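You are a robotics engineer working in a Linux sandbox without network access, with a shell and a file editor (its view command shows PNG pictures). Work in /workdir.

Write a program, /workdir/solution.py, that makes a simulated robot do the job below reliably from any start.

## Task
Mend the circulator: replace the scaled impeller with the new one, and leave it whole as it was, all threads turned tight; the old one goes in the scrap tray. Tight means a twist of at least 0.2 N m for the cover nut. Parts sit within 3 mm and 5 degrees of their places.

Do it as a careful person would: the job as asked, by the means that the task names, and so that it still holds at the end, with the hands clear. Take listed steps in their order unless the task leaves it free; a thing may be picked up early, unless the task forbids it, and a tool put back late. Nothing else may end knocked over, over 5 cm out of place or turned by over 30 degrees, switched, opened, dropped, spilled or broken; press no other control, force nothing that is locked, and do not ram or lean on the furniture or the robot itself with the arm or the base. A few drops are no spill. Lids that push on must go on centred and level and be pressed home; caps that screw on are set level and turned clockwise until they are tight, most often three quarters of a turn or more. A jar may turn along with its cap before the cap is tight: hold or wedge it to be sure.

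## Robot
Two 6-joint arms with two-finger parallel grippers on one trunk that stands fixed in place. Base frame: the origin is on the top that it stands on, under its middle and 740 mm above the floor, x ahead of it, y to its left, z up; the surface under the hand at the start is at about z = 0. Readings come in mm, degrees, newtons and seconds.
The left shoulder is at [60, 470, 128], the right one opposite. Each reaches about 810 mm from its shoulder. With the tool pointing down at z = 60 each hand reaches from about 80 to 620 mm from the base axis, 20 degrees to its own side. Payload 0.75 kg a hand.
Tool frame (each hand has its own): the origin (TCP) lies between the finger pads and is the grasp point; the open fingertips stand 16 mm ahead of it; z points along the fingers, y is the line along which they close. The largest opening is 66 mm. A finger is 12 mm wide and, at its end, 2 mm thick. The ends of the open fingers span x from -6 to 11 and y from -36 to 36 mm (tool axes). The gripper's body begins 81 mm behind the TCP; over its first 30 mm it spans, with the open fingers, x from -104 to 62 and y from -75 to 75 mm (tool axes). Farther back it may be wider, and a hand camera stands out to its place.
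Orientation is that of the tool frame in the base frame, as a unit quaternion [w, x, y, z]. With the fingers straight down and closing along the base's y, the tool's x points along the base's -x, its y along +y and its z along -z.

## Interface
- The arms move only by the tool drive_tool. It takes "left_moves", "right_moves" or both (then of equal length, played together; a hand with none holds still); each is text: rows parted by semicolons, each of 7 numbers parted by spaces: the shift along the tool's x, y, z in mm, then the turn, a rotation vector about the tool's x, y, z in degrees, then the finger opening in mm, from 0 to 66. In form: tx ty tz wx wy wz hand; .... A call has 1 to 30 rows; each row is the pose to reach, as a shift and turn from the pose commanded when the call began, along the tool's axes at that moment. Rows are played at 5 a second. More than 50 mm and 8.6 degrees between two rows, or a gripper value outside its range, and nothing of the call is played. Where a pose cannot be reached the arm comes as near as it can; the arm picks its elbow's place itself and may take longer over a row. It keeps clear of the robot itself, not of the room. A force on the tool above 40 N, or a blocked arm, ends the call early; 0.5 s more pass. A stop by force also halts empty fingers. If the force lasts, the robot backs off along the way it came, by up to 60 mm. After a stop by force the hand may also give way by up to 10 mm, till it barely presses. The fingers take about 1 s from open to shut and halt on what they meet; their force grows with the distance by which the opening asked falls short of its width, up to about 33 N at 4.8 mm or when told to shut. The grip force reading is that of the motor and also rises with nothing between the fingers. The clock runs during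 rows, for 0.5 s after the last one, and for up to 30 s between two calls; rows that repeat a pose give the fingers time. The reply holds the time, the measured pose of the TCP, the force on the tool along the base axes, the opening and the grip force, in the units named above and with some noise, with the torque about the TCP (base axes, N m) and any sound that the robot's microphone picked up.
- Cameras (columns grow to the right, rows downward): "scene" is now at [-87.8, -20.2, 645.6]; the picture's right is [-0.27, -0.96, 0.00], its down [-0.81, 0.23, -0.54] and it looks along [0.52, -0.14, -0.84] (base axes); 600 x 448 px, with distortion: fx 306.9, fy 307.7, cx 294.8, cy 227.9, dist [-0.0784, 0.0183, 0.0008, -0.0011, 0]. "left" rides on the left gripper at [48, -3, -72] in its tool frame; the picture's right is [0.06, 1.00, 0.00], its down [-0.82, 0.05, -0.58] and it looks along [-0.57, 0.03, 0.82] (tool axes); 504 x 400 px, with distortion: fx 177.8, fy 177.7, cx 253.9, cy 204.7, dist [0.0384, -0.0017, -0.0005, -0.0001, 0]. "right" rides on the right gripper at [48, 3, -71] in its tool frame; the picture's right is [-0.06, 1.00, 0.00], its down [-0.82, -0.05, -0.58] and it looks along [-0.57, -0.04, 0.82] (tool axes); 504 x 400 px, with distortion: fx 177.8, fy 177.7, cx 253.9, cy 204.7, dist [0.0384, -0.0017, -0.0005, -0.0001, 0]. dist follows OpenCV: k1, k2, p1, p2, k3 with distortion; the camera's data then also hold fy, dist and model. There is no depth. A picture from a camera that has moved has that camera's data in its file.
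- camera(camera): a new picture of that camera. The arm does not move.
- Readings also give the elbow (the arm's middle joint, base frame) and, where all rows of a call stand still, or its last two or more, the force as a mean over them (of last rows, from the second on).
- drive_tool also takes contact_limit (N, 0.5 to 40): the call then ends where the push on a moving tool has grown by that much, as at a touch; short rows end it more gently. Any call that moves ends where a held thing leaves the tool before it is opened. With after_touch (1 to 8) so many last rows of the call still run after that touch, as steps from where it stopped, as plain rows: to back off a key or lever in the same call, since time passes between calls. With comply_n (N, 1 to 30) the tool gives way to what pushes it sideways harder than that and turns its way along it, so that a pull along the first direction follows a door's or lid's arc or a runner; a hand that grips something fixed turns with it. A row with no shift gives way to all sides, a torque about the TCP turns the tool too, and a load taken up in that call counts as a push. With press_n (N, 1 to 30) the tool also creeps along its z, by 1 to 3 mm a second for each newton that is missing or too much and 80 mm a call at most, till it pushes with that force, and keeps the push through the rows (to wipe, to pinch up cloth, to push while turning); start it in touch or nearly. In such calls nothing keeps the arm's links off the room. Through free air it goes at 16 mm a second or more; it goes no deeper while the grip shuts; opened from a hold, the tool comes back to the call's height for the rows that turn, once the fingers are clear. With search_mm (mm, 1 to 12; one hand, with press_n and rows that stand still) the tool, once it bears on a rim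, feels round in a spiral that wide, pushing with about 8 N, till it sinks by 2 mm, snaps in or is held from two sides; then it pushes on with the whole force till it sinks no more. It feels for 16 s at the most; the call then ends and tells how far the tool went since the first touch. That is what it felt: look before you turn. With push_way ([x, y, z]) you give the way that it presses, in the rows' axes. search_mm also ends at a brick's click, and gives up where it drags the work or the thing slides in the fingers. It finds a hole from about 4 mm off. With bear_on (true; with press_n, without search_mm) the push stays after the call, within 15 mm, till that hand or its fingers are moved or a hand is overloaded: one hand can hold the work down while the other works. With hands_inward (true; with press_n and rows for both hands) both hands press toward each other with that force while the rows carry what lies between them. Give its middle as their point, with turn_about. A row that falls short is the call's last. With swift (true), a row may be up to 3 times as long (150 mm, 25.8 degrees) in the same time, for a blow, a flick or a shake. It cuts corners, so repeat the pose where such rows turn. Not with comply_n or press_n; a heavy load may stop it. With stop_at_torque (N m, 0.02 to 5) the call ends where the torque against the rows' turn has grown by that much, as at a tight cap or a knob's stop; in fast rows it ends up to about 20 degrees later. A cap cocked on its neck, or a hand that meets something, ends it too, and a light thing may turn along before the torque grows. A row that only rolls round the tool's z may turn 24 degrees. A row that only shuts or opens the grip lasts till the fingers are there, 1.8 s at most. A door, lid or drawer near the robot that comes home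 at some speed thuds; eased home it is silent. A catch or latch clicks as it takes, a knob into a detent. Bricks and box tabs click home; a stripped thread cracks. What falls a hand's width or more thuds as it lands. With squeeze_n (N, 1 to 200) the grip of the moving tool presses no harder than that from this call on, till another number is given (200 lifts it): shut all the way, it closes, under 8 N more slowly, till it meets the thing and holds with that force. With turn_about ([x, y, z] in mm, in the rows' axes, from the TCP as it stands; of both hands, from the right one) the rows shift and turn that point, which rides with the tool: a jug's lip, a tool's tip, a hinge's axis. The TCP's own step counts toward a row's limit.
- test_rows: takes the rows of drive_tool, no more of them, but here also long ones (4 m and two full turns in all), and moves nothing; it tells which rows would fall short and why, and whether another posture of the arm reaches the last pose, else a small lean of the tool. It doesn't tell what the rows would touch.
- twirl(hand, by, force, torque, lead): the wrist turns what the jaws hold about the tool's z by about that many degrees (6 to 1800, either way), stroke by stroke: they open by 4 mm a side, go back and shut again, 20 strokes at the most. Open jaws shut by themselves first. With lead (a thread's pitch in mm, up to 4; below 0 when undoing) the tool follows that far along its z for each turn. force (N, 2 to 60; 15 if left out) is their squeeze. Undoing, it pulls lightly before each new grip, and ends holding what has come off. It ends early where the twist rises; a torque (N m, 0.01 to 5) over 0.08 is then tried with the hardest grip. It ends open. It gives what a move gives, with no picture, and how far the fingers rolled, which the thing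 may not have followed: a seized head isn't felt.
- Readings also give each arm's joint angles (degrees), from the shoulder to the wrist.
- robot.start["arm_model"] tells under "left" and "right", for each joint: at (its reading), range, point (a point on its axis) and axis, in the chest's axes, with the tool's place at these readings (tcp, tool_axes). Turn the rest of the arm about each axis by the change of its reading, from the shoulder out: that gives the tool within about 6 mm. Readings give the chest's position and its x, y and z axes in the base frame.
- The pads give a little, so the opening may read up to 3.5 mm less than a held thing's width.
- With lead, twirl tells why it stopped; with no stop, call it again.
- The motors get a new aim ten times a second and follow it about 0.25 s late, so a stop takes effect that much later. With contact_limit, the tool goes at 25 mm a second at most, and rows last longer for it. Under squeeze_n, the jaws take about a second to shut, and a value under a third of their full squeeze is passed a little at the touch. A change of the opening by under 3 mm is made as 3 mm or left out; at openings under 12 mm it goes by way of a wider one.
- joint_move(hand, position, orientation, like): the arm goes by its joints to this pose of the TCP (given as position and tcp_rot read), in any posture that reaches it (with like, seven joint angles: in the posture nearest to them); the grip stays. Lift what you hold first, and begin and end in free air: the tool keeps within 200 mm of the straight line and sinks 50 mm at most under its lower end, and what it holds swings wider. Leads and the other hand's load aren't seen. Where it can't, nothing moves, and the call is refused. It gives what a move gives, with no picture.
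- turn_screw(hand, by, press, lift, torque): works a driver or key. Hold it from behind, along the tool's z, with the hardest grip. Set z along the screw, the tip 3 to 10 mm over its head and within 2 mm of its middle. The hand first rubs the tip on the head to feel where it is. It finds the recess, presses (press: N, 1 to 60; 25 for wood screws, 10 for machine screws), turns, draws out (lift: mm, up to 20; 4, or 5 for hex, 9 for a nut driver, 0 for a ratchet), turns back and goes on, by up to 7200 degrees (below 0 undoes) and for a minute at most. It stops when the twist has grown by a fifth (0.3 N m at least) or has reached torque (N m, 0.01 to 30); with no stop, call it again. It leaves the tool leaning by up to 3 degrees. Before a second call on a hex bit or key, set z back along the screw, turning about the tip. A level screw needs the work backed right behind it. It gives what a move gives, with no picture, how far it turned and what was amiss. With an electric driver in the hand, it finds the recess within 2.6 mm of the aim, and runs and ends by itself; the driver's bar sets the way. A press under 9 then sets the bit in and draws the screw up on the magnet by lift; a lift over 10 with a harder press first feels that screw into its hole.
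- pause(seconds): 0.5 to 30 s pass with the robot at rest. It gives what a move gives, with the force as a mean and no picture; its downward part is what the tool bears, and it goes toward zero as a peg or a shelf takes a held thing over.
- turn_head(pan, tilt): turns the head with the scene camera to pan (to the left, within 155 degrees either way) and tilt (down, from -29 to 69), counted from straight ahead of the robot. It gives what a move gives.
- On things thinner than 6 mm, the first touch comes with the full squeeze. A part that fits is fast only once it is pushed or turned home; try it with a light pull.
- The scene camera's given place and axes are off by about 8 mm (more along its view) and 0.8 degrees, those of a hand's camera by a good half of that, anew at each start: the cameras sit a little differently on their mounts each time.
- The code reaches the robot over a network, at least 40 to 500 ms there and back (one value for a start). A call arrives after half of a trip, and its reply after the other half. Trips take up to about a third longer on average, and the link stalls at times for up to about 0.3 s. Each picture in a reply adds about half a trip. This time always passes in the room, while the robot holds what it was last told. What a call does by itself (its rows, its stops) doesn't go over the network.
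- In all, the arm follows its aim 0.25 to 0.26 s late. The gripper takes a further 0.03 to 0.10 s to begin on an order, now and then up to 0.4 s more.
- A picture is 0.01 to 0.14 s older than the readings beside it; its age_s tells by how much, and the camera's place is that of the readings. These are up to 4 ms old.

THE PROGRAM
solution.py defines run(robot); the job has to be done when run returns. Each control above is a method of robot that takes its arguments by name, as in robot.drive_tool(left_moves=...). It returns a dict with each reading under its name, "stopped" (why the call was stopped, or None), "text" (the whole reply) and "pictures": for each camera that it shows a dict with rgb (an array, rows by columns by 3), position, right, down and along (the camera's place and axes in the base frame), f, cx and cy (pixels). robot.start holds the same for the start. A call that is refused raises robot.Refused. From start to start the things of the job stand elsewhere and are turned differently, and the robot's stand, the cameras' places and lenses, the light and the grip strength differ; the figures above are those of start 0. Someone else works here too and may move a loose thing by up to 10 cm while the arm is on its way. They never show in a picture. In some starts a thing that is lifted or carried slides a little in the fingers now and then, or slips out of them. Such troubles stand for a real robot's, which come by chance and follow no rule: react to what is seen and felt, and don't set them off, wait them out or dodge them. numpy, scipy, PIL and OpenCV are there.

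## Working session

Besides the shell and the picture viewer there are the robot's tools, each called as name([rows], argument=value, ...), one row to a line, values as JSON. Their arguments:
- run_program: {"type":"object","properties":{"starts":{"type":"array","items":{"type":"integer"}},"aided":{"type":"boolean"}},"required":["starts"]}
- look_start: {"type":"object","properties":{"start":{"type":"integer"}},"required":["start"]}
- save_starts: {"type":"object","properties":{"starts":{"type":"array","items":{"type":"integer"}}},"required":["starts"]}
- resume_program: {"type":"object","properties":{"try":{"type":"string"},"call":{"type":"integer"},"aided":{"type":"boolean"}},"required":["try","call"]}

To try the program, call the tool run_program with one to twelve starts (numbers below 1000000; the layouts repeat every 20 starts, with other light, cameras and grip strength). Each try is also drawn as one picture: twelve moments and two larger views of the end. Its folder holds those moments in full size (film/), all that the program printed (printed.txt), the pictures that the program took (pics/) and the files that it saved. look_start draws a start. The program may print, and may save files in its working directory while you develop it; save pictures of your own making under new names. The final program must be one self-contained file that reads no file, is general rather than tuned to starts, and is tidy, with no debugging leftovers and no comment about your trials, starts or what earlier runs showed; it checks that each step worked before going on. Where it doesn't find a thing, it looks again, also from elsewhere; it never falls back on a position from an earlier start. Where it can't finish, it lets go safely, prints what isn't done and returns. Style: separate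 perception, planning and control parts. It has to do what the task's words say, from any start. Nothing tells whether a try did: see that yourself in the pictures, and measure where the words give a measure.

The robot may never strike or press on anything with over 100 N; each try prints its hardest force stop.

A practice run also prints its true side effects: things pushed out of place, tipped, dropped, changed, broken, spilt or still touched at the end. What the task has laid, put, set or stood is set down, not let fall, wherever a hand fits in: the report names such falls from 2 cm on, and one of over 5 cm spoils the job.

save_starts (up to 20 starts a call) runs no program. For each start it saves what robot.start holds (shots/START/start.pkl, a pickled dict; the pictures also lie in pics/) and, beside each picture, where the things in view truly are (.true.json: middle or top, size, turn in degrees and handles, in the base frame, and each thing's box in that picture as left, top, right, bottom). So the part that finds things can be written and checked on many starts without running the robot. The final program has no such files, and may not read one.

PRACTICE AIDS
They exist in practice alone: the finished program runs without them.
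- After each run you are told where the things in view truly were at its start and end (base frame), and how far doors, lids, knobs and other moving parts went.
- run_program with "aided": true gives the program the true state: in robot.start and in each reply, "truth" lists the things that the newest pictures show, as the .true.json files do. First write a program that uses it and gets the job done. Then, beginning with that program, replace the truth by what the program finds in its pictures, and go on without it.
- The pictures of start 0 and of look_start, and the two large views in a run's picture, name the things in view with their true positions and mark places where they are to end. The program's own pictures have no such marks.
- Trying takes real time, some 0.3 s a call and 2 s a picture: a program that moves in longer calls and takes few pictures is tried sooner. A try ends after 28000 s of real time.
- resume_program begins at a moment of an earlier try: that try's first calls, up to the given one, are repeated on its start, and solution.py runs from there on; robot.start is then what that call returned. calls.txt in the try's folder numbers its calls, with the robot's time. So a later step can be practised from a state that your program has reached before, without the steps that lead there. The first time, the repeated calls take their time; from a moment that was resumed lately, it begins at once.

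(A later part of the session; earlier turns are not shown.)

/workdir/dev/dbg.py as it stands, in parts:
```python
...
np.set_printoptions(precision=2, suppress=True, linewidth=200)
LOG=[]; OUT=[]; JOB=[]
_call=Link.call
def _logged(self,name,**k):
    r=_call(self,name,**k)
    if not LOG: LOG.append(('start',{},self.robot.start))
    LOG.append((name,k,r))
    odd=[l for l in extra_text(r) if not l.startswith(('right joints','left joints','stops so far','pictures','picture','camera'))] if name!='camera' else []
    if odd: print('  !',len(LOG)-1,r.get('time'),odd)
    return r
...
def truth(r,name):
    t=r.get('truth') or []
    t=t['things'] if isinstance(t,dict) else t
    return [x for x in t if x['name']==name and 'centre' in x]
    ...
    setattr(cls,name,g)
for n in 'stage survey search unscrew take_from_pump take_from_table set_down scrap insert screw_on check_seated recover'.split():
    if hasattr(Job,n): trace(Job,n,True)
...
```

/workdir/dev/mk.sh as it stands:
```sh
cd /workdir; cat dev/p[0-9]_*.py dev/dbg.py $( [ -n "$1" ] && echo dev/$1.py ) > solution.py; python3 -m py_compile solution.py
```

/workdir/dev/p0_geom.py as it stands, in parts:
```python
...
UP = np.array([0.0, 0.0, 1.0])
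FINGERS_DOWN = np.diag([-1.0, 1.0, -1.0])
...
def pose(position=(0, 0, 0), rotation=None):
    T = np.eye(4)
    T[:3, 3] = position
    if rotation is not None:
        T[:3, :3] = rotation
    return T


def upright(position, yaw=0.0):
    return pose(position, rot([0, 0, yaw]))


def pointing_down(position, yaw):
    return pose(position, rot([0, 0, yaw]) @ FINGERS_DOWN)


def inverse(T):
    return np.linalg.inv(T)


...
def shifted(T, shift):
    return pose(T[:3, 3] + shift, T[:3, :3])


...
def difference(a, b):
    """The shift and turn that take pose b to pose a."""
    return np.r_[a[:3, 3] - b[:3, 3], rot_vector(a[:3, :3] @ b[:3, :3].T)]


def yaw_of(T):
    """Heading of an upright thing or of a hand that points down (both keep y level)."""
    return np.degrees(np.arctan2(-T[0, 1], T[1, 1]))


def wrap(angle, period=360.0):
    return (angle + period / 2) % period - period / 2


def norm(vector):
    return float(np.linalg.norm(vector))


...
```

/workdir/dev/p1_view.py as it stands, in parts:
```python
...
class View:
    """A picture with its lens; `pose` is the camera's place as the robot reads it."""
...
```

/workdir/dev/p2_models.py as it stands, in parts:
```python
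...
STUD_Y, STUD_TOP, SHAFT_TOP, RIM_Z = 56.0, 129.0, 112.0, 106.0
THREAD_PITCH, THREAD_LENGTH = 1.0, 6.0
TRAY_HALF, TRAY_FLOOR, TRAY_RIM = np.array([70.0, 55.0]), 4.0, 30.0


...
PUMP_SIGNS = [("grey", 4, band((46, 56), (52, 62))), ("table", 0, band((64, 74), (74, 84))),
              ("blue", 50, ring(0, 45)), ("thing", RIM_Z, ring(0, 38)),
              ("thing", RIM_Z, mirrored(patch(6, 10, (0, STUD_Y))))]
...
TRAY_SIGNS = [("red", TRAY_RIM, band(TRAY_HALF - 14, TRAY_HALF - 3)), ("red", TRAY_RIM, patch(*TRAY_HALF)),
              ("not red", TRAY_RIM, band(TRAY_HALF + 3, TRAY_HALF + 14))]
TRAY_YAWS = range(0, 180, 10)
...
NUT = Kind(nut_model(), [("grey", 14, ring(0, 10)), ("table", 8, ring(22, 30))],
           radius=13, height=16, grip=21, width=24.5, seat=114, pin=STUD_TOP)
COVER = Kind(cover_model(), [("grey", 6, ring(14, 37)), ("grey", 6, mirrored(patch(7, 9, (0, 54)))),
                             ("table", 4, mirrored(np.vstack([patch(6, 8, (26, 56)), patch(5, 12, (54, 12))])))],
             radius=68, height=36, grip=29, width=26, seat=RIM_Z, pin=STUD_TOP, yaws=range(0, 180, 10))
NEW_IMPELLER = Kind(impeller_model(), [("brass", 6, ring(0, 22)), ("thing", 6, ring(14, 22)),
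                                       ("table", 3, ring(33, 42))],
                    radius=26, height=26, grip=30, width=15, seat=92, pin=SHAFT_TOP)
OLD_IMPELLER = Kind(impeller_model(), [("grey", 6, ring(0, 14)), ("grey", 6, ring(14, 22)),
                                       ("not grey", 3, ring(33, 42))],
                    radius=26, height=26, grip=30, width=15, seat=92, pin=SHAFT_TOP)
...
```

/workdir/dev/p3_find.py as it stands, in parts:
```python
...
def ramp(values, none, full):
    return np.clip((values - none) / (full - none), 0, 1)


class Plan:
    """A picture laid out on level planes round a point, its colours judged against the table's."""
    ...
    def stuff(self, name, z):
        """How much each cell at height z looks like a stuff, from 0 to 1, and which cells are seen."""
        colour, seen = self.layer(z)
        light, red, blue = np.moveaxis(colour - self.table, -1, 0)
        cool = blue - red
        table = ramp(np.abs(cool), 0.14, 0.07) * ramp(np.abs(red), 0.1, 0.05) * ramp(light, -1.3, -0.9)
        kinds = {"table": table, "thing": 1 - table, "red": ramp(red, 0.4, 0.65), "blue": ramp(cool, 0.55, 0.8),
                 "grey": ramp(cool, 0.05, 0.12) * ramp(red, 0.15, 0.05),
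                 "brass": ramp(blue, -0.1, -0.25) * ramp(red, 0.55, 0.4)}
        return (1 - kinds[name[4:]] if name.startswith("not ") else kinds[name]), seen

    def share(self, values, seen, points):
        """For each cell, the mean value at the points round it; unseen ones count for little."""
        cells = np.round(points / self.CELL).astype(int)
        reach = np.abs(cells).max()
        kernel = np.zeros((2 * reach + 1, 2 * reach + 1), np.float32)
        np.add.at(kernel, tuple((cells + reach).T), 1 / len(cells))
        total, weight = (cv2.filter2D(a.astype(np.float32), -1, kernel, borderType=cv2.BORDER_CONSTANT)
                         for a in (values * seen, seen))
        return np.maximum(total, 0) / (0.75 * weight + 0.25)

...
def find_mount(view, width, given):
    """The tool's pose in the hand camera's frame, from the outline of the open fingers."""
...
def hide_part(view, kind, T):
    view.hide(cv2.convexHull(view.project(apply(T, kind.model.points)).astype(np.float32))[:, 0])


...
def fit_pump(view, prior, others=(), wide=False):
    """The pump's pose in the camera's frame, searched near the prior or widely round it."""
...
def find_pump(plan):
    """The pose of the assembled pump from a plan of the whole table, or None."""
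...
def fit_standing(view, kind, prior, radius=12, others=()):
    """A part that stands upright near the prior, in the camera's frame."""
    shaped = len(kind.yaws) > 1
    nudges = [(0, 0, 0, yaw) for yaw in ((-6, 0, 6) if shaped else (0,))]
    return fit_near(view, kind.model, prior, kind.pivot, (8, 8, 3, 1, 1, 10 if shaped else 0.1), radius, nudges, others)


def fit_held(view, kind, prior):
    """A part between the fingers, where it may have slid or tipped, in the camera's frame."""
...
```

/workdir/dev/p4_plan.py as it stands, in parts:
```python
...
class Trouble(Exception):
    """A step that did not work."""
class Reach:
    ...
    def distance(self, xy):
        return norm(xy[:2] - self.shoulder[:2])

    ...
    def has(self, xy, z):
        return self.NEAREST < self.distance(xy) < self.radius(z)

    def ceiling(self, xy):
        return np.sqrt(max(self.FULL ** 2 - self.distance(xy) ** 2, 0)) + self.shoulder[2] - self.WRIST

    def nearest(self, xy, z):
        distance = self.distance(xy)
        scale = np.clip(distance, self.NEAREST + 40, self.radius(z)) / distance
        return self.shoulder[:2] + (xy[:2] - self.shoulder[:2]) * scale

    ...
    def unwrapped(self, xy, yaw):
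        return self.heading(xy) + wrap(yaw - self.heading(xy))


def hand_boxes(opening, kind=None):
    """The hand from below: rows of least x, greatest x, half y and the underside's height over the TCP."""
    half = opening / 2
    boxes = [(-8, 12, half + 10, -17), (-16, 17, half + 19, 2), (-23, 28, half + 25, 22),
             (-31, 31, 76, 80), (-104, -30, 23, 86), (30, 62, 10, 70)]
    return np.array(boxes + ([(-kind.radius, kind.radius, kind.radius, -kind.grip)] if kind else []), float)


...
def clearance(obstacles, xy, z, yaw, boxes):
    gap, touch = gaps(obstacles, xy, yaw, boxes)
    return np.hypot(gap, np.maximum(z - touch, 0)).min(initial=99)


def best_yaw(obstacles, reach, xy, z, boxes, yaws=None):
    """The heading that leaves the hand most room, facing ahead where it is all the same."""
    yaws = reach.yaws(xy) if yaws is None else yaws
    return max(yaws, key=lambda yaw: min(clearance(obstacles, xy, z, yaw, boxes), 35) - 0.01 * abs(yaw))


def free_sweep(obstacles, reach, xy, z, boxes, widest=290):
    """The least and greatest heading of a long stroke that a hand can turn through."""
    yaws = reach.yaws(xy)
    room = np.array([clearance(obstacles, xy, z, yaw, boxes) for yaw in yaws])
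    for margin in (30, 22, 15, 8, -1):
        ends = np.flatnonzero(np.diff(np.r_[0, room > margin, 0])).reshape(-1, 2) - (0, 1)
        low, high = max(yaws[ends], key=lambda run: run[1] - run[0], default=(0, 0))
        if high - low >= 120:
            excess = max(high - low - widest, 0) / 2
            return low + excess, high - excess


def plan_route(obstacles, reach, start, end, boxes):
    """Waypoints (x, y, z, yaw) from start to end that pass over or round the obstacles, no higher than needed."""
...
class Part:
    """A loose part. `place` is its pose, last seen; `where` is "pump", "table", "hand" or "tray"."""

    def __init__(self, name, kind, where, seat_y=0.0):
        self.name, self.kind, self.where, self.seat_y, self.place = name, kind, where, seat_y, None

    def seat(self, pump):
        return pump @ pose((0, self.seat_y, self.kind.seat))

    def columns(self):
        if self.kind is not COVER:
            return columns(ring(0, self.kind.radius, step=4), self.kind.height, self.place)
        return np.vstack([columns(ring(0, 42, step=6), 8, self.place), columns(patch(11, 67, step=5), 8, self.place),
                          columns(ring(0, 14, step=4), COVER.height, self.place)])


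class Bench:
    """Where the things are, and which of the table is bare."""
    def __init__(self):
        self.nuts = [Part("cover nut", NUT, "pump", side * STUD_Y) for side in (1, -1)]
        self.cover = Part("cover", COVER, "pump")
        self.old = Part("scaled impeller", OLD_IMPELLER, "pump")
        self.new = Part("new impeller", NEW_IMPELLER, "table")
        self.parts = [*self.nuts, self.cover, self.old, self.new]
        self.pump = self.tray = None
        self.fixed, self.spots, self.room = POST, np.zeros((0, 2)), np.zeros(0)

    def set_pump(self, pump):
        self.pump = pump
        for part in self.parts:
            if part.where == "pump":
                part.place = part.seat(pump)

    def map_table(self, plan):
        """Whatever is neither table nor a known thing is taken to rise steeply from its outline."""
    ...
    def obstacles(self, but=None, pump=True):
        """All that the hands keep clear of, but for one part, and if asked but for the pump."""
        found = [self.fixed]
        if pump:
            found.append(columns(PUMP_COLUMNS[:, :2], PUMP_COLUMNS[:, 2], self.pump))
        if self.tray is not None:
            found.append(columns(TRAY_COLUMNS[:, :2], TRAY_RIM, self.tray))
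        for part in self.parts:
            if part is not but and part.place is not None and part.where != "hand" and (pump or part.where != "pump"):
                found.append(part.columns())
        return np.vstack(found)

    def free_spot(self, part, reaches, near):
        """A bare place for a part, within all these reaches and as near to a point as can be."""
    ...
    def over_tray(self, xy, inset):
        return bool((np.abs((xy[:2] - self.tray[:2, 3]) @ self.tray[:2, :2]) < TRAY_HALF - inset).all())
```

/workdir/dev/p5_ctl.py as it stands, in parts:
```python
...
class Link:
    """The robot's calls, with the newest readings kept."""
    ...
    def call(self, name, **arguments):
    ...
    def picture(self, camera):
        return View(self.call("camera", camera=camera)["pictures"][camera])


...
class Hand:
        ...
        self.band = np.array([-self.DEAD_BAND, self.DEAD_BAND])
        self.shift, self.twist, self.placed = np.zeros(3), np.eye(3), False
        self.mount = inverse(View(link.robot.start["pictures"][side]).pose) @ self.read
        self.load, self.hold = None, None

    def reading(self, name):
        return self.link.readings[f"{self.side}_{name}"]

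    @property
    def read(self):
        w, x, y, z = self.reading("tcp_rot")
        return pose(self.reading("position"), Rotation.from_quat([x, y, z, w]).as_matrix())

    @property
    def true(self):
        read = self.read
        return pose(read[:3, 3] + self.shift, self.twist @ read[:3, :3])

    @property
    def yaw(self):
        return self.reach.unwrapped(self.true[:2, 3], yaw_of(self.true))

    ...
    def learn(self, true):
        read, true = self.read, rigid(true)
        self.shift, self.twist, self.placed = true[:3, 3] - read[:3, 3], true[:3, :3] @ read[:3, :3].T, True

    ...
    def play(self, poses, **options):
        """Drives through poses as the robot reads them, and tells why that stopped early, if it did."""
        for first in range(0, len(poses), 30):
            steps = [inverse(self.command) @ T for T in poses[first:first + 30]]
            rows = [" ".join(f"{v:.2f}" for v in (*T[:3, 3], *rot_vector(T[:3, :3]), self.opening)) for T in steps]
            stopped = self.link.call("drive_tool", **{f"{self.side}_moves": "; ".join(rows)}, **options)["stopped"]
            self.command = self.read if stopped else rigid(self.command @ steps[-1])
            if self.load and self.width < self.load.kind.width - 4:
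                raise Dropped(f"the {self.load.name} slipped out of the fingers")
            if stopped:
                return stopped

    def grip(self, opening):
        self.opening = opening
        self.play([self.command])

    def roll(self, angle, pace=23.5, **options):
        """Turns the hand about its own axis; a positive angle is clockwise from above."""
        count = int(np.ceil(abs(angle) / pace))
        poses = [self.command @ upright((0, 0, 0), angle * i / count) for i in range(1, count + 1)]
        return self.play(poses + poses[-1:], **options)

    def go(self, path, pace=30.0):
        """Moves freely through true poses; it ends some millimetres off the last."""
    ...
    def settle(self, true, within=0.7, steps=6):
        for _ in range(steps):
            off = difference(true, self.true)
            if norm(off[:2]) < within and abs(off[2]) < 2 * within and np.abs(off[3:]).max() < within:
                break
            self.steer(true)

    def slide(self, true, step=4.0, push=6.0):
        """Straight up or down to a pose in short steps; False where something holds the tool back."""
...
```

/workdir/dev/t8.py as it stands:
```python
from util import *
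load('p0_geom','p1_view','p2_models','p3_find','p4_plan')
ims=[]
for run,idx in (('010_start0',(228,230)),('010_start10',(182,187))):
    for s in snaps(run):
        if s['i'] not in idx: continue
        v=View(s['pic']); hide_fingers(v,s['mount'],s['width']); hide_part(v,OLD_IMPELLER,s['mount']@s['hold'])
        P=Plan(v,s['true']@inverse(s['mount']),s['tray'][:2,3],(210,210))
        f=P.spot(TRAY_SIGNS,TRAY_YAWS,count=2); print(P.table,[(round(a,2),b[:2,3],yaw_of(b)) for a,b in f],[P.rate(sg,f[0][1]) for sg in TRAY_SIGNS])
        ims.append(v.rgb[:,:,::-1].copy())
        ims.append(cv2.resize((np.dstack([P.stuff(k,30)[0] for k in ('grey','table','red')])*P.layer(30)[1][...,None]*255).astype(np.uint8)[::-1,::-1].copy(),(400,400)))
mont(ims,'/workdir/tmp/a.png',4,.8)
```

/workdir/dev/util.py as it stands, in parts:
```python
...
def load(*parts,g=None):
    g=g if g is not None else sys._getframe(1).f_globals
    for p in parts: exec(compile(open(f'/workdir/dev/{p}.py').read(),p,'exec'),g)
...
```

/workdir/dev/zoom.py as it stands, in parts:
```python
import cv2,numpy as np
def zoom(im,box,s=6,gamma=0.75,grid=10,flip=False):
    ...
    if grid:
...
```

View /workdir/tmp/a.png

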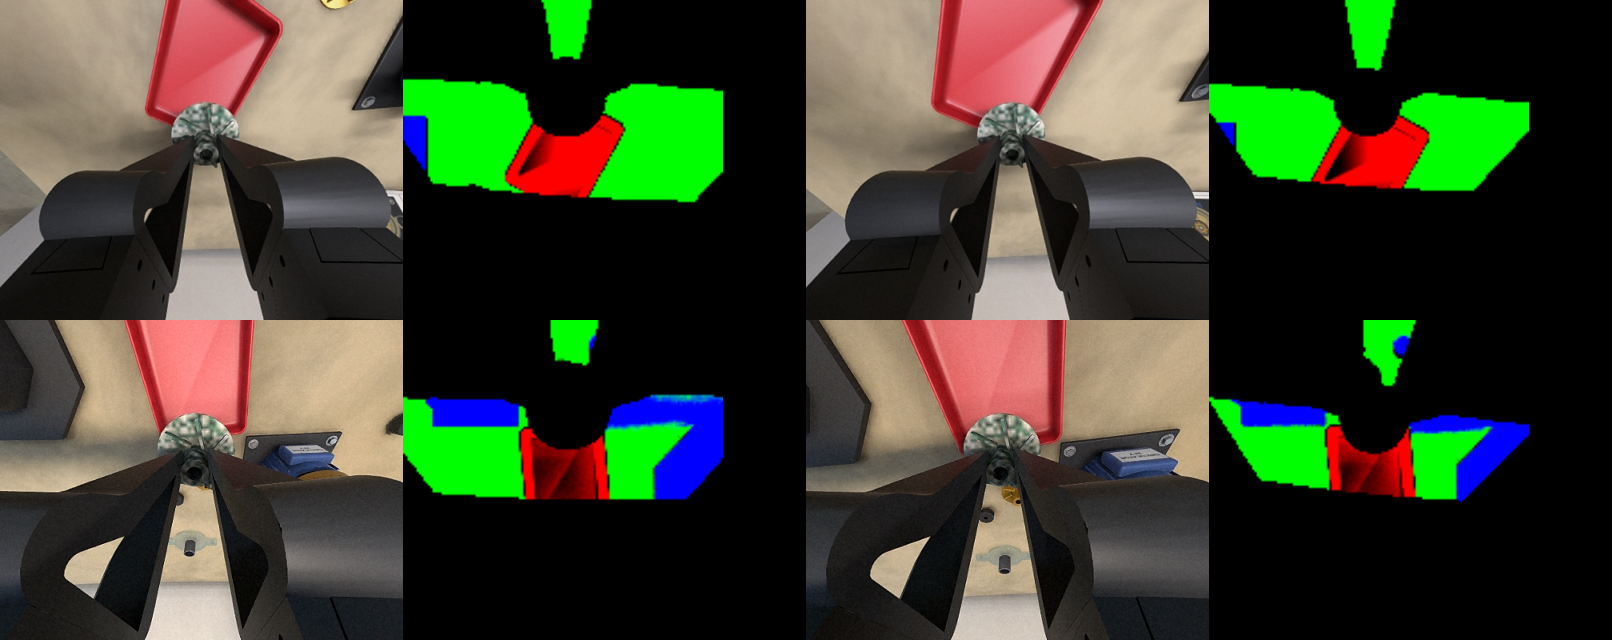

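```bash
cd /workdir/dev; python3 - <<'E'
s=open('p3_find.py').read()
s=s.replace('''        kinds = {"table": table, "thing": 1 - table, "red": ramp(red, 0.4, 0.65), "blue": ramp(cool, 0.55, 0.8),
''','''        kinds = {"table": table, "thing": 1 - table, "blue": ramp(cool, 0.55, 0.8),
                 "red": ramp(red, 0.15, 0.35) * ramp(blue, -0.12, 0.02),
''')
open('p3_find.py','w').write(s)
E
python3 t8.py; python3 c2.py
```

```text
[ 5.11  0.09 -0.15] [(0.84, array([ 274., -168.]), np.float64(150.0)), (0.71, array([ 238., -150.]), np.float64(150.0))] [0.9894270357667567, 0.9619952331969474, 0.9818559377206921]
[ 5.14  0.09 -0.15] [(0.78, array([ 271., -165.]), np.float64(150.0)), (0.69, array([ 307., -180.]), np.float64(160.0))] [0.9869884691740337, 0.9668103988247084, 0.9986357435197817]
[ 5.16  0.12 -0.22] [(0.78, array([ 130., -234.]), np.float64(-0.0)), (0.74, array([  91., -234.]), np.float64(-0.0))] [0.9743743050909163, 0.956444421809226, 0.982123208508267]
[ 5.06  0.12 -0.22] [(0.75, array([ 136., -231.]), np.float64(-0.0)), (0.72, array([  91., -234.]), np.float64(-0.0))] [0.93732319750817, 0.9430576896372682, 0.970846623482464]
0 pump 0.65 0.55 [-26. -13.] 90 -> [-1.66 -8.45] 0.1 | new 1.00 0.54 [-7. -9.] -66 | scr 0.95 0.75 [-8. -8.] -2 4.0
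1 pump 0.65 0.57 [-11. -13.] 90 -> [ 4.95 -9.79] -0.5 | new 1.00 0.43 [  2. -10.] -85 | scr 0.92 0.69 [ -3. -12.] 0 3.5
2 pump 0.56 0.55 [7. 5.] 105 -> [10.62  4.66] 0.1 | new 0.91 0.63 [16.  6.] 39 | scr 0.92 0.72 [9. 6.] 0 3.2
3 pump 0.62 0.57 [-6.  1.] 165 -> [1.09 0.46] -0.2 | new 1.00 0.53 [2. 1.] 5 | scr 0.96 0.75 [-5.  2.] 2 3.8
4 pump 0.66 0.58 [-23.  -7.] 90 -> [-1.33 -2.85] 0.2 | new 1.00 0.53 [-4. -3.] -26 | scr 0.95 0.69 [-10.  -4.] -2 3.7
5 pump 0.60 0.53 [-36.  15.] 90 -> [-9.94 14.57] 0.6 | new 1.00 0.56 [-12.  13.] -88 | scr 0.96 0.71 [-13.  17.] -2 3.8
6 pump 0.62 0.53 [-3.  0.] 90 -> [16.56  0.66] 0.5 | new 1.00 0.67 [15.  1.] -58 | scr 0.89 0.70 [17.  1.] 0 3.6
7 pump 0.59 0.58 [-41.  -6.] 90 -> [ 6.68 -3.49] -0.2 | new 1.00 0.55 [0. 0.] -27 | scr 0.99 0.73 [0. 3.] 1 3.7
8 pump 0.67 0.62 [-4. 22.] -0 -> [-1.9  23.07] 1.5 | new 1.00 0.55 [-3. 18.] -29 | scr 0.94 0.74 [-5. 24.] 3 3.7
9 pump 0.65 0.58 [-11.   8.] 90 -> [10.08  9.03] -0.1 | new 1.00 0.57 [ 5. 10.] -11 | scr 0.94 0.70 [0. 9.] 0 3.6
10 pump 0.64 0.56 [-21.   7.] 90 -> [8.76 1.53] 0.7 | new 1.00 0.56 [3. 5.] -73 | scr 0.97 0.72 [6. 5.] 5 3.8
11 pump 0.66 0.62 [-13.   1.] 90 -> [1.15 1.92] 0.0 | new 1.00 0.47 [-2.  1.] -29 | scr 0.91 0.72 [-2.  2.] 0 3.9
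12 pump 0.66 0.60 [-31.  13.] 90 -> [-12.17  13.81] -0.3 | new 1.00 0.46 [-17.  15.] -53 | scr 0.93 0.77 [-17.  14.] -3 3.7
13 pump 0.60 0.53 [19. -5.] -0 -> [21.66 -5.4 ] -0.2 | new 1.00 0.47 [20. -2.] -2 | scr 0.95 0.72 [15.  2.] 0 3.6
14 pump 0.60 0.55 [-7. -7.] 75 -> [ 0.37 -1.17] 0.4 | new 0.97 0.71 [-5. -4.] 19 | scr 0.96 0.71 [ 262. -150.] -90 3.5
15 pump 0.67 0.61 [ -8. -16.] 90 -> [  7.47 -12.67] 0.7 | new 1.00 0.43 [  5. -14.] -15 | scr 0.94 0.74 [  4. -13.] -2 3.6
16 pump 0.57 0.53 [5. 4.] -0 -> [9.41 3.09] -0.5 | new 1.00 0.63 [6. 8.] 55 | scr 0.95 0.71 [ 1. 11.] 0 3.7
17 pump 0.70 0.63 [8. 4.] -0 -> [13.64  4.46] 0.2 | new 1.00 0.48 [8. 5.] 38 | scr 0.94 0.76 [2. 8.] 1 3.7
18 pump 0.62 0.56 [-15.  -2.] 15 -> [-6.24 -1.73] -0.4 | new 1.00 0.56 [-12.   3.] -76 | scr 0.93 0.70 [-16.   2.] 0 3.8
19 pump 0.64 0.56 [-11.  -1.] 90 -> [7.94 4.14] 0.6 | new 1.00 0.42 [5. 1.] 18 | scr 0.98 0.72 [2. 8.] 1 3.6
```

```bash
cd /workdir/dev; sed -i 's/return np.maximum(total, 0) \/ (0.75 \* weight + 0.25)/return np.maximum(total, 0) \/ (weight + min(0.25, 60 \/ len(points)) * (1 - weight))/' p3_find.py; python3 - <<'E'
from util import *
load('p0_geom','p1_view','p2_models','p3_find')
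print([len(p) for _,_,p in TRAY_SIGNS],[len(p) for _,_,p in PUMP_SIGNS],[[len(p) for _,_,p in k.signs] for k in (NUT,COVER,NEW_IMPELLER,OLD_IMPELLER)])
E
python3 t8.py
```

```text
[1308, 3976, 1716] [864, 1776, 1576, 1129, 308] [[81, 336], [904, 320, 564], [377, 232, 512], [149, 232, 512]]
[ 5.11  0.09 -0.15] [(0.96, array([ 271., -168.]), np.float64(150.0)), (0.85, array([ 235., -150.]), np.float64(160.0))] [0.9877955118815104, 0.9656474616539802, 0.998642711241118]
[ 5.14  0.09 -0.15] [(0.95, array([ 268., -165.]), np.float64(150.0)), (0.85, array([ 235., -147.]), np.float64(150.0))] [0.9976806640625, 0.9704992794296117, 0.9902433482684639]
[ 5.16  0.12 -0.22] [(0.94, array([  88., -234.]), np.float64(-0.0)), (0.94, array([ 130., -234.]), np.float64(-0.0))] [0.9878983827394859, 0.9700560596907614, 0.9810747163386638]
[ 5.06  0.12 -0.22] [(0.93, array([  88., -234.]), np.float64(-0.0)), (0.93, array([ 133., -234.]), np.float64(-0.0))] [0.9807384879026212, 0.9679963818155073, 0.9811279296875]
```

```bash
cd /workdir/dev; sed -i 's/return np.maximum(total, 0) \/ (weight + min(0.25, 60 \/ len(points)) \* (1 - weight))/return np.maximum(total, 0) \/ (0.8 * weight + 0.2)/' p3_find.py
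python3 - <<'E'
s=open('p4_plan.py').read()
s=s.replace('''    """A loose part. `place` is its pose, last seen; `where` is "pump", "table", "hand" or "tray"."""

    def __init__(self, name, kind, where, seat_y=0.0):
        self.name, self.kind, self.where, self.seat_y, self.place = name, kind, where, seat_y, None
''','''    """A loose part. `place` is its last known pose; `where` is "pump", "table", "tray", "hand" or "lost"."""

    def __init__(self, name, kind, where, seat_y=0.0):
        self.name, self.kind, self.where, self.seat_y = name, kind, where, seat_y
        self.place, self.tight = None, kind is NUT
''')
s=s.replace('Part("new impeller", NEW_IMPELLER, "table")','Part("new impeller", NEW_IMPELLER, "lost")')
s=s.replace('''            if part is not but and part.place is not None and part.where != "hand" and (pump or part.where != "pump"):
''','''            if part is not but and (part.where in ("table", "tray") or pump and part.where == "pump"):
''')
s=s.replace('''def free_sweep(''','''def matched_yaws(obstacles, reach, start, goal, z, boxes):
    """Headings at which to take a part at `start` so that there is room to put it down as `goal` lies."""
    xy, yaws = start[:2, 3], reach.yaws(goal[:2, 3])
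    picks = np.array([reach.unwrapped(xy, yaw + yaw_of(start) - yaw_of(goal)) for yaw in yaws])
    room = np.array([clearance(obstacles, goal[:2, 3], z, yaw, boxes) for yaw in yaws])
    room[np.abs(picks - reach.heading(xy)) > reach.ROLL] = -1
    room[np.abs(yaws - reach.heading(goal[:2, 3])) > reach.ROLL - 20] = -1
    return picks[room >= min(room.max(), 25)]


def free_sweep(''')
open('p4_plan.py','w').write(s)
E
cat > p6_job.py <<'E'
# ======================================================================================
# The job: looking, taking and putting parts, and the order of the steps.
# ======================================================================================

LOOK_HEIGHT = 200.0
TABLE_MIDDLE, TABLE_HALF = (300, 0), (350, 540)
HEAD_POSES = [(0, 62), (-25, 60), (25, 60), (0, 48), (0, 69)]
LEAST_TWIST, AMPLE_TWIST = 0.24, 0.36
ATTEMPTS = 8


class Job:
    def __init__(self, robot):
        self.link, self.bench = Link(robot), Bench()
        self.hands = [Hand(self.link, side) for side in ("left", "right")]
        self.busy = None
        self.scene_shift = np.zeros(3)

    # ---- moving about -------------------------------------------------------------------

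    def boxes(self, hand):
        return hand_boxes(hand.width, hand.load.kind) if hand.load else hand_boxes(hand.opening)

    def travel(self, hand, xy, z, yaw=None, but=None):
        """Takes a hand to a place over whatever is in the way, after sending the other one home."""
        if self.busy not in (None, hand):
            self.go_home(self.busy)
        self.busy = hand
        obstacles, boxes = self.bench.obstacles(but), self.boxes(hand)
        yaw = best_yaw(obstacles, hand.reach, xy, z, boxes) if yaw is None else yaw
        route = plan_route(obstacles, hand.reach, np.r_[hand.true[:3, 3], hand.yaw], np.r_[xy[:2], z, yaw], boxes)
        hand.go([pointing_down(p[:3], p[3]) for p in route[1:]], 20 if hand.load else 30)

    def home(self, hand):
        return hand.reach.shoulder[:2] * (1, 0.94) + (190, 0)

    def go_home(self, hand):
        self.travel(hand, self.home(hand), 330, 0)
        self.busy = hand if hand.load else None

    def hover_over(self, hand, xy, z=LOOK_HEIGHT):
        self.travel(hand, hand.reach.nearest(xy[:2], z), z)

    def able(self, xy, z):
        """The hands that reach a place, the nearer one first."""
        hands = sorted(self.hands, key=lambda hand: hand.reach.distance(xy))
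        return [hand for hand in hands if hand.reach.has(xy, z)] or hands[:1]

    # ---- looking ------------------------------------------------------------------------

    def prepare(self):
        """Finds where each camera sits on its hand, and clears the head's view."""
        for hand in self.hands:
            first = View(self.link.robot.start["pictures"][hand.side])
            fits = [find_mount(first, hand.width, hand.mount)]
            hand.go([pointing_down((*xy, 340), 0) for xy in (hand.true[:2, 3], self.home(hand))])
            hand.grip(66)
            fits.append(find_mount(self.link.picture(hand.side), hand.width, hand.mount))
            best = max(fits, key=lambda fit: fit.score)
            if best.score < 0.5:
                raise Trouble(f"the {hand.side} camera does not show its fingers")
            hand.mount = best.T

    def scene_plan(self, view=None):
        view = view or self.link.picture("scene")
        return Plan(view, shifted(view.pose, self.scene_shift), TABLE_MIDDLE, TABLE_HALF)

    def scene_plans(self):
        """Plans of the table from the head in each of its poses."""
        for pan, tilt in HEAD_POSES:
            self.link.call("turn_head", pan=pan, tilt=tilt)
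            yield self.scene_plan()

    def survey(self):
        """Finds the pump and maps the table; a hand's look at the pump corrects the head's picture."""
        for plan in self.scene_plans():
            pump = find_pump(plan)
            if pump is not None:
                break
        else:
            raise Trouble("the circulator was not found")
        self.bench.set_pump(pump)
        self.note_loose(plan)
        self.bench.map_table(plan)
        hand = self.able(pump[:2, 3], LOOK_HEIGHT)[0]
        self.visit_pump(hand)
        self.scene_shift = -hand.shift * (1, 1, 0)
        hand.learn(shifted(hand.true, self.scene_shift))
        self.bench.set_pump(shifted(pump, self.scene_shift))
        plan = self.scene_plan(plan.view)
        self.note_loose(plan)
        self.bench.map_table(plan)

    def spot(self, plan, part, least, radius=140):
        """A part, or the tray if the part is None, in a plan and within a radius of its last place."""
        bench = self.bench
        signs, yaws = (part.kind.signs, part.kind.yaws) if part else (TRAY_SIGNS, TRAY_YAWS)
        last = part.place if part else bench.tray
        taken = [(bench.pump[:2, 3], 45)]
        if part:
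            taken += [(other.place[:2, 3], 25) for other in bench.parts
                      if other is not part and other.where in ("table", "tray")]
        for score, T in plan.spot(signs, yaws, taken, count=3):
            if score > least and last is None:
                return T
            if score > least and norm(T[:2, 3] - last[:2, 3]) < radius:
                return upright(T[:3, 3], yaw_of(last) + wrap(yaw_of(T) - yaw_of(last), 180))

    def note_loose(self, plan):
        """Updates the places of the loose things that the plan shows clearly."""
        tray = self.spot(plan, None, 0.85)
        self.bench.tray = self.bench.tray if tray is None else tray
        for part in self.bench.parts:
            place = self.spot(plan, part, 0.85) if part.where in ("table", "lost") else None
            if place is not None:
                part.where, part.place = "table", place

    def search(self, part):
        """Looks for a part, or for the tray, from the head in its several poses."""
        if self.busy:
            self.go_home(self.busy)
        for least in (0.85, 0.7):
            for plan in self.scene_plans():
                place = self.spot(plan, part, least, 1000)
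                if place is not None:
                    self.link.call("turn_head", pan=HEAD_POSES[0][0], tilt=HEAD_POSES[0][1])
                    return place
        raise Trouble(f"the {part.name if part else 'scrap tray'} was not found")

    def visit_pump(self, hand):
        """Learns where a hand truly is from a look at the pump, trying several viewpoints."""
        for offset in ((0, 0), (-25, 30), (-25, -30), (25, 0)):
            self.hover_over(hand, self.bench.pump[:2, 3] + offset)
            if self.sight_pump(hand):
                return
        raise Trouble(f"the {hand.side} camera does not make out the pump")

    def sight_load(self, hand, view):
        """Measures how the load sits in the fingers."""
        fit = fit_held(view, hand.load.kind, hand.mount @ hand.hold)
        if fit.score > 0.45:
            hand.hold = inverse(hand.mount) @ fit.T
        return fit.score > 0.45

    def sight_pump(self, hand, view=None):
        view, back = view or hand.view(), inverse(hand.camera)
        others = [(part.kind.model, back @ part.place) for part in self.bench.parts if part.where == "pump"]
        if hand.load:
            self.sight_load(hand, view)
            others.append((hand.load.kind.model, hand.mount @ hand.hold))
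        for wide in (False, True)[not hand.placed:]:
            fit = fit_pump(view, back @ self.bench.pump, others, wide)
            if fit.score > 0.62 and fit.count > 120:
                hand.learn(self.bench.pump @ inverse(fit.T) @ hand.mount)
                return True
        return False

    def sight_part(self, hand, part, view=None, radius=12):
        """Measures a part that should stand near its last place."""
        view = view or hand.view()
        fit = fit_standing(view, part.kind, inverse(hand.camera) @ part.place, radius)
        if fit.score > 0.45:
            part.place = hand.camera @ fit.T
        return fit.score > 0.45

    def close_plan(self, hand, xy):
        view = hand.view()
        if hand.load:
            self.sight_load(hand, view)
            hide_part(view, hand.load.kind, hand.mount @ hand.hold)
        return Plan(view, hand.camera, xy[:2], (210, 210))

    def find_in_pump(self, hand, part):
        """Whether a part stands on its shaft or studs, and if so how high."""
        seat, view = part.seat(self.bench.pump), hand.view()
        if not self.sight_pump(hand, view):
            return False
        back = inverse(hand.camera)
        fit = max((fit_standing(view, part.kind, back @ shifted(seat, UP * rise), 6) for rise in (0, 6)),
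                  key=lambda fit: fit.score)
        place = hand.camera @ fit.T
        if fit.score < 0.5 or norm(place[:2, 3] - seat[:2, 3]) > 3:
            return False
        part.where, part.place = "pump", place
        return True

    def locate(self, part):
        """Finds a lost part: in the pump, near where it was last, or anywhere on the table."""
        bench = self.bench
        if part.place is not None:
            xy = part.place[:2, 3]
            hand = self.busy or self.able(xy, LOOK_HEIGHT)[0]
            hand.grip(66)
            if norm(xy - part.seat(bench.pump)[:2, 3]) < 20:
                self.hover_over(hand, xy, part.kind.pin + 50)
                if self.find_in_pump(hand, part):
                    return
            self.hover_over(hand, xy + (30, 0))
            place = self.spot(self.close_plan(hand, xy), part, 0.8)
        place = self.search(part) if part.place is None or place is None else place
        in_tray = bench.tray is not None and bench.over_tray(place[:2, 3], 10)
        part.where, part.place = ("tray", shifted(place, UP * TRAY_FLOOR)) if in_tray else ("table", place)

    # ---- taking -------------------------------------------------------------------------

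    def close_on(self, hand, part):
        hand.grip(0)
        if abs(hand.width - part.kind.width) > 3.5:
            hand.grip(part.kind.opening)
            raise Trouble(f"the fingers did not close on the {part.name}")

    def take_up(self, hand, part, place):
        """Notes that the shut fingers now carry a part that stood at a place."""
        hold = inverse(hand.true) @ place
        hand.load, hand.hold, part.where = part, shifted(hold, (0, -hold[1, 3], 0)), "hand"

    def reach_into_pump(self, hand, part, yaw):
        """Brings the open fingers round a part that sits in the pump."""
        kind = part.kind
        hand.grip(kind.opening)
        grasp = pointing_down(part.place[:3, 3] + UP * kind.grip, yaw)
        above = shifted(grasp, UP * (kind.height - kind.grip + 30))
        self.travel(hand, above[:2, 3], above[2, 3], yaw)
        if not self.sight_pump(hand):
            self.visit_pump(hand)
            self.travel(hand, above[:2, 3], above[2, 3], yaw)
        hand.settle(above, 1.5)
        if not hand.slide(grasp, 8):
            raise Trouble(f"the fingers met something over the {part.name}")
        hand.settle(grasp, 1.0, 3)

    def lift_out(self, hand, part):
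        """Draws the held part straight off its shaft or studs."""
        clear = part.kind.pin + 5 - (hand.true @ hand.hold)[2, 3]
        if not hand.slide(shifted(hand.true, UP * clear), 6, 10):
            self.let_go(hand, "pump")
            raise Trouble(f"the {part.name} does not come off")

    def take_from_pump(self, hand, part):
        obstacles, xy = self.bench.obstacles(pump=False), part.place[:2, 3]
        yaw = best_yaw(obstacles, hand.reach, xy, part.kind.seat + part.kind.grip, hand_boxes(part.kind.opening))
        self.reach_into_pump(hand, part, yaw)
        self.close_on(hand, part)
        self.take_up(hand, part, part.place)
        self.lift_out(hand, part)

    def sweep_for(self, hand, nut):
        return free_sweep(self.bench.obstacles(pump=False), hand.reach, nut.seat(self.bench.pump)[:2, 3],
                          NUT.seat + NUT.grip, hand_boxes(NUT.opening))

    def regrip(self, hand, nut, yaw):
        """Turns the open hand to a heading round the nut, and shuts it there."""
        hand.roll(hand.yaw - yaw)
        friction = abs(hand.reading("moment")[2])
        hand.settle(pointing_down(nut.place[:3, 3] + UP * NUT.grip, yaw), 1.2, 3)
        self.close_on(hand, nut)
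        return friction

    def follow_thread(self, nut, angle):
        """Notes a clockwise turn of a nut on its stud; tells how many degrees it is now from its seat."""
        height = np.clip(nut.place[2, 3] - NUT.seat - THREAD_PITCH * angle / 360, 0, THREAD_LENGTH)
        nut.place = shifted(nut.seat(self.bench.pump), UP * height)
        return 360 * height / THREAD_PITCH

    def unscrew(self, hand, nut):
        """Turns a nut anticlockwise, stroke by stroke, until a light pull lifts it."""
        low, high = self.sweep_for(hand, nut)
        self.reach_into_pump(hand, nut, low)
        nut.tight = False
        for _ in range(int(2 * THREAD_ANGLE / (high - low))):
            self.regrip(hand, nut, low)
            hand.roll(low - high)
            if self.follow_thread(nut, low - high) > THREAD_ANGLE - 70:
                hold = inverse(hand.true) @ upright(nut.place[:3, 3], hand.yaw)
                if hand.slide(shifted(hand.true, UP * 6), 4):
                    self.take_up(hand, nut, hand.true @ hold)
                    return self.lift_out(hand, nut)
            hand.grip(NUT.opening)
        raise Trouble("a cover nut does not come off")

    def take_from_table(self, hand, part):
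        """Finds the part afresh on the way down; False where it now lies beyond this hand's reach."""
        kind, bench, floor = part.kind, self.bench, UP * (TRAY_FLOOR if part.where == "tray" else 0)
        hand.grip(kind.opening)
        self.hover_over(hand, part.place[:2, 3] + (20, 0))
        place = self.spot(self.close_plan(hand, part.place[:2, 3]), part, 0.7)
        if place is None:
            part.where = "lost"
            raise Trouble(f"the {part.name} is not where it was")
        part.place, xy, yaws = shifted(place, floor), place[:2, 3], None
        if not hand.reach.has(xy, kind.grip + 20) and hand is not self.able(xy, kind.grip + 20)[0]:
            return False
        if kind is COVER:
            yaws = matched_yaws(bench.obstacles(part, pump=False), hand.reach, place, part.seat(bench.pump),
                                kind.seat + kind.grip, hand_boxes(kind.opening))
        yaw = best_yaw(bench.obstacles(part), hand.reach, xy, kind.grip, self.boxes(hand), yaws)
        self.travel(hand, xy, kind.height + 37, yaw)
        if not self.sight_part(hand, part, radius=20):
            raise Trouble(f"the {part.name} is not seen standing under the fingers")
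        grasp = pointing_down(part.place[:3, 3] + UP * kind.grip, yaw)
        hand.settle(shifted(grasp, UP * (hand.true[2, 3] - grasp[2, 3])), 2.0, 3)
        if not hand.slide(grasp, 8):
            raise Trouble(f"the fingers met something over the {part.name}")
        hand.settle(grasp, 1.0, 3)
        self.close_on(hand, part)
        self.take_up(hand, part, part.place)
        hand.slide(shifted(hand.true, UP * 14), 8, 10)
        return True

    # ---- putting ------------------------------------------------------------------------

    def let_go(self, hand, where):
        part, hand.load = hand.load, None
        part.where, part.place = where, hand.true @ hand.hold
        hand.grip(part.kind.opening)

    def draw_back(self, hand, part):
        hand.slide(shifted(hand.true, UP * (part.place[2, 3] + part.kind.height + 30 - hand.true[2, 3])), 10, 10)

    def carrying(self, hand, position, yaw):
        """The hand's pose, at about this heading, that holds its load upright at a position."""
        return upright(position, yaw + yaw_of(pose(rotation=FINGERS_DOWN) @ hand.hold)) @ inverse(hand.hold)

    def set_down(self, hand, xy, z, where):
        """Lowers the load until the surface at about z bears it, and lets go."""
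        part = hand.load
        boxes = hand_boxes(part.kind.opening, part.kind)
        yaw = best_yaw(self.bench.obstacles(), hand.reach, xy, z + part.kind.grip, boxes)
        self.travel(hand, xy, z + part.kind.grip + 24, yaw)
        self.sight_load(hand, hand.view())
        hand.slide(self.carrying(hand, (*xy, z - 14), yaw))
        if (hand.true @ hand.hold)[2, 3] > z + 9:
            raise Trouble(f"something lies where the {part.name} was to be set down")
        self.let_go(hand, where)
        self.draw_back(hand, part)
        if not self.sight_part(hand, part):
            part.where = "lost"
            raise Trouble(f"the {part.name} is not seen standing where it was set down")

    def park(self, hand, hands, near):
        self.note_loose(self.scene_plan())
        self.set_down(hand, self.bench.free_spot(hand.load, [h.reach for h in hands], near), 0, "table")

    def hover_over_tray(self, hand):
        """Finds the tray afresh under the hand; False where it now lies beyond this hand's reach."""
        bench = self.bench
        for _ in range(4):
            last = bench.tray[:2, 3]
            if hand not in self.able(last, 60):
                return False
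            self.hover_over(hand, last, 160)
            tray = self.spot(self.close_plan(hand, last), None, 0.72)
            bench.tray = self.search(None) if tray is None else tray
            if norm(bench.tray[:2, 3] - last) < 20:
                return True
        raise Trouble("the scrap tray's place is not clear")

    def insert(self, hand):
        """Lowers the load over its shaft or studs, feeling round where it catches on a tip."""
        part, bench = hand.load, self.bench
        kind, seat = part.kind, part.seat(bench.pump)
        yaws = hand.reach.yaws(seat[:2, 3])
        if kind is COVER:
            askew = yaw_of(seat) - yaw_of(pose(rotation=FINGERS_DOWN) @ hand.hold)
            both = [hand.reach.unwrapped(seat[:2, 3], askew + half_turn) for half_turn in (0, 180)]
            yaws = [yaw for yaw in both if yaws[0] - 3 < yaw < yaws[-1] + 3][:1]
        yaw = best_yaw(bench.obstacles(pump=False), hand.reach, seat[:2, 3], kind.seat + kind.grip,
                       self.boxes(hand), yaws)
        rests = kind.seat + (THREAD_LENGTH if kind is NUT else 0)

        def aim(offset, z):
            position = (*(seat[:2, 3] + offset), z)
            if kind is COVER:
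                heading = yaw_of(hand.true @ hand.hold)
                return upright(position, heading + wrap(yaw_of(seat) - heading, 180)) @ inverse(hand.hold)
            return self.carrying(hand, position, yaw)

        self.travel(hand, seat[:2, 3], kind.pin + kind.grip + 18, yaw)
        for offset in PROBES:
            for z in (kind.pin + 10, kind.pin + 4):
                if not self.sight_pump(hand):
                    raise Trouble("the pump is not seen under the hand")
                hand.settle(aim(offset, z), 1.5 if z > kind.pin + 5 else 0.5)
            hand.slide(aim(offset, rests - 8), 3.5)
            if (hand.true @ hand.hold)[2, 3] < rests + 3:
                self.let_go(hand, "pump")
                part.place = shifted(seat, UP * (rests - kind.seat))
                return
            hand.slide(aim(offset, kind.pin + 8), 6, 10)
        raise Trouble(f"the {part.name} does not go on")

    def screw_on(self, hand, nut):
        """Turns a nut on its stud clockwise, stroke by stroke and slowly near its seat, until it is tight."""
        low, high = self.sweep_for(hand, nut)
        for _ in range(int(2 * THREAD_ANGLE / (high - low))):
            self.regrip(hand, nut, high)
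            quick = min(self.follow_thread(nut, 0) - 60, high - low)
            stopped = quick > 20 and hand.roll(quick, stop_at_torque=0.2)
            if not stopped and hand.yaw - low > 10:
                stopped = hand.roll(hand.yaw - low, 8, stop_at_torque=0.15)
            self.follow_thread(nut, high - hand.yaw)
            print('stroke',high-hand.yaw,bool(stopped),hand.reading('moment'),hand.true[:3,3],hand.reading('grip_force'),[x['yaw'] for x in truth(self.link.readings,'cover nut')]) #DBG
            hand.grip(NUT.opening)
            if stopped and self.tighten(hand, nut, high):
                return
        raise Trouble("a cover nut does not get tight")

    def tighten(self, hand, nut, yaw):
        """Turns a nut on in small steps and measures the twist; the fingers open while it is on."""
        friction, twists = self.regrip(hand, nut, yaw), [0.0]
        while len(twists) < 25 and twists[-1] < AMPLE_TWIST and sum(t > LEAST_TWIST for t in twists) < 4:
            hand.roll(2.5)
            twists.append(hand.reading("moment")[2] - friction)
            print('twist',round(friction,2),round(twists[-1],2),round(hand.yaw,1),hand.true[:3,3],[x['yaw'] for x in truth(self.link.readings,'cover nut')]) #DBG
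        hand.grip(NUT.opening)
        nut.tight = max(twists[-4:]) > LEAST_TWIST
        return nut.tight

    def check_seated(self, hand, part):
        """Measures from above that a part sits in its place."""
        seat = part.seat(self.bench.pump)
        if not self.find_in_pump(hand, part):
            part.where = "lost"
            raise Trouble(f"the {part.name} is not seen in the pump")
        off = difference(part.place, seat)
        if norm(off[:2]) > 2.5 or abs(off[2]) > 2.5 or norm(off[3:5]) > 4:
            raise Trouble(f"the {part.name} does not sit in its place")
        part.place = seat

    # ---- the steps ----------------------------------------------------------------------

    def take(self, hand, part):
        if not hand.placed:
            self.visit_pump(hand)
        if part.where != "pump":
            self.take_from_table(hand, part)
        elif part.kind is NUT:
            self.unscrew(hand, part)
        else:
            self.take_from_pump(hand, part)

    def stage(self, part, goal):
        """Takes a part to its goal and tells whether it is there. Where no arm reaches both the part
        and its goal, it is set down between them for the other arm."""
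        bench, kind = self.bench, part.kind
        if part.where == "lost":
            self.locate(part)
        if goal == "tray" and bench.tray is None:
            bench.tray = self.search(None)
        if part.where == goal != "pump":
            return True
        target = (bench.tray if goal == "tray" else part.seat(bench.pump))[:2, 3]
        putters = self.able(target, 60 if goal == "tray" else kind.pin + kind.grip + 18)
        if part.where == goal and kind is NUT and not part.tight:
            hand = putters[0]
            self.reach_into_pump(hand, part, self.sweep_for(hand, part)[1])
        else:
            if part.where != "hand":
                height = kind.pin + kind.grip + 10 if part.where == "pump" else kind.grip + 35
                takers = self.able(part.place[:2, 3], height)
                self.take(next((hand for hand in putters if hand in takers), takers[0]), part)
            hand = self.busy
            if not hand.load:
                return False
            if goal == "table" or hand not in putters:
                here = hand.true[:2, 3]
                self.park(hand, [hand, putters[0]], here if goal == "table" else (here + target) / 2)
                return goal == "table"
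            if goal == "tray":
                if self.hover_over_tray(hand):
                    self.set_down(hand, bench.tray[:2, 3], TRAY_FLOOR, "tray")
                return part.where == "tray"
            self.insert(hand)
        if kind is NUT:
            self.screw_on(hand, part)
        self.draw_back(hand, part)
        self.check_seated(hand, part)
        return True

    def recover(self):
        """Frees the working hand after a step that went wrong: empty fingers open, and it rises."""
        hand = self.busy
        if hand is None:
            return
        if hand.load and hand.emptied:
            self.let_go(hand, "lost")
        if not hand.load:
            hand.grip(max(hand.opening, min(hand.width + 16, 66)))
        height = min(hand.true[2, 3] + 40, max(hand.reach.ceiling(hand.true[:2, 3]), hand.true[2, 3]))
        hand.slide(shifted(hand.true, UP * (height - hand.true[2, 3])), 10, 10)

    def bring(self, part, goal):
        for _ in range(ATTEMPTS):
            try:
                if self.stage(part, goal):
                    return
            except Trouble as trouble:
                print(f"Trying again: {trouble}.")
                self.recover()
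        raise Trouble(f"the {part.name} did not get to the {goal}")

    def mend(self):
        bench = self.bench
        self.prepare()
        self.survey()
        nuts = sorted(bench.nuts, key=lambda nut: self.able(nut.place[:2, 3], 160)[0] is not self.busy)
        for part, goal in [(nuts[0], "table"), (nuts[1], "table"), (bench.cover, "table"), (bench.old, "tray"),
                           (bench.new, "pump"), (bench.cover, "pump"), (nuts[0], "pump"), (nuts[1], "pump")]:
            self.bring(part, goal)
        self.go_home(self.busy)


def run(robot):
    try:
        Job(robot).mend()
    except Trouble as trouble:
        print(f"Not done: {trouble}.")
E
python3 - <<'E'
s=open('p2_models.py').read()
s=s.replace('THREAD_PITCH, THREAD_LENGTH = 1.0, 6.0\n','THREAD_PITCH, THREAD_LENGTH = 1.0, 6.0\nTHREAD_ANGLE = 360 * THREAD_LENGTH / THREAD_PITCH\n')
open('p2_models.py','w').write(s)
s=open('p6_job.py').read()
s=s.replace('ATTEMPTS = 8\n','''ATTEMPTS = 8
PROBES = [(0, 0), (0, 0), (1.3, 0), (-1.3, 0), (0, 1.3), (0, -1.3), (1.8, 1.8), (-1.8, -1.8), (1.8, -1.8), (-1.8, 1.8)]
''')
open('p6_job.py','w').write(s)
s=open('p5_ctl.py').read()
s=s.replace('''    @property
    def angles(self):''','''    @property
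    def emptied(self):
        return self.width < self.load.kind.width - 4

    @property
    def angles(self):''')
s=s.replace("if self.load and self.width < self.load.kind.width - 4:","if self.load and self.emptied:")
s=s.replace('''        count = int(np.ceil(abs(angle) / pace))
        poses = [self.command @ upright((0, 0, 0), angle * i / count) for i in range(1, count + 1)]
        return self.play(poses + poses[-1:], **options)''','''        count = int(abs(angle) / pace) + 1
        poses = [self.command @ upright((0, 0, 0), angle * i / count) for i in range(1, count + 1)]
        return self.play(poses + 2 * poses[-1:], **options)''')
open('p5_ctl.py','w').write(s)
s=open('dbg.py').read()
s=s.replace("set_down scrap insert","set_down hover_over_tray locate insert")
s=s.replace("    if odd: print(","    odd=[l for l in odd if 'torque grew' not in l]\n    if odd: print(")
open('dbg.py','w').write(s)
E
cd ..; sh dev/mk.sh
```

```text
(no output)
```

```bash
cd /workdir/dev; python3 - <<'E'
s=open('dbg.py').read()
s=s.replace("LOG=[]; OUT=[]; JOB=[]\n","""LOG=[]; OUT=[]; JOB=[]
import builtins
_tf=open('trace.txt','w')
def print(*a):
    builtins.print(*a,file=_tf,flush=True)
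    if str(a[0]).startswith(('Trying','Not done','Done')): builtins.print(len(LOG),*a)
""")
open('dbg.py','w').write(s)
E
cd ..; sh dev/mk.sh
```

```text
(no output)
```

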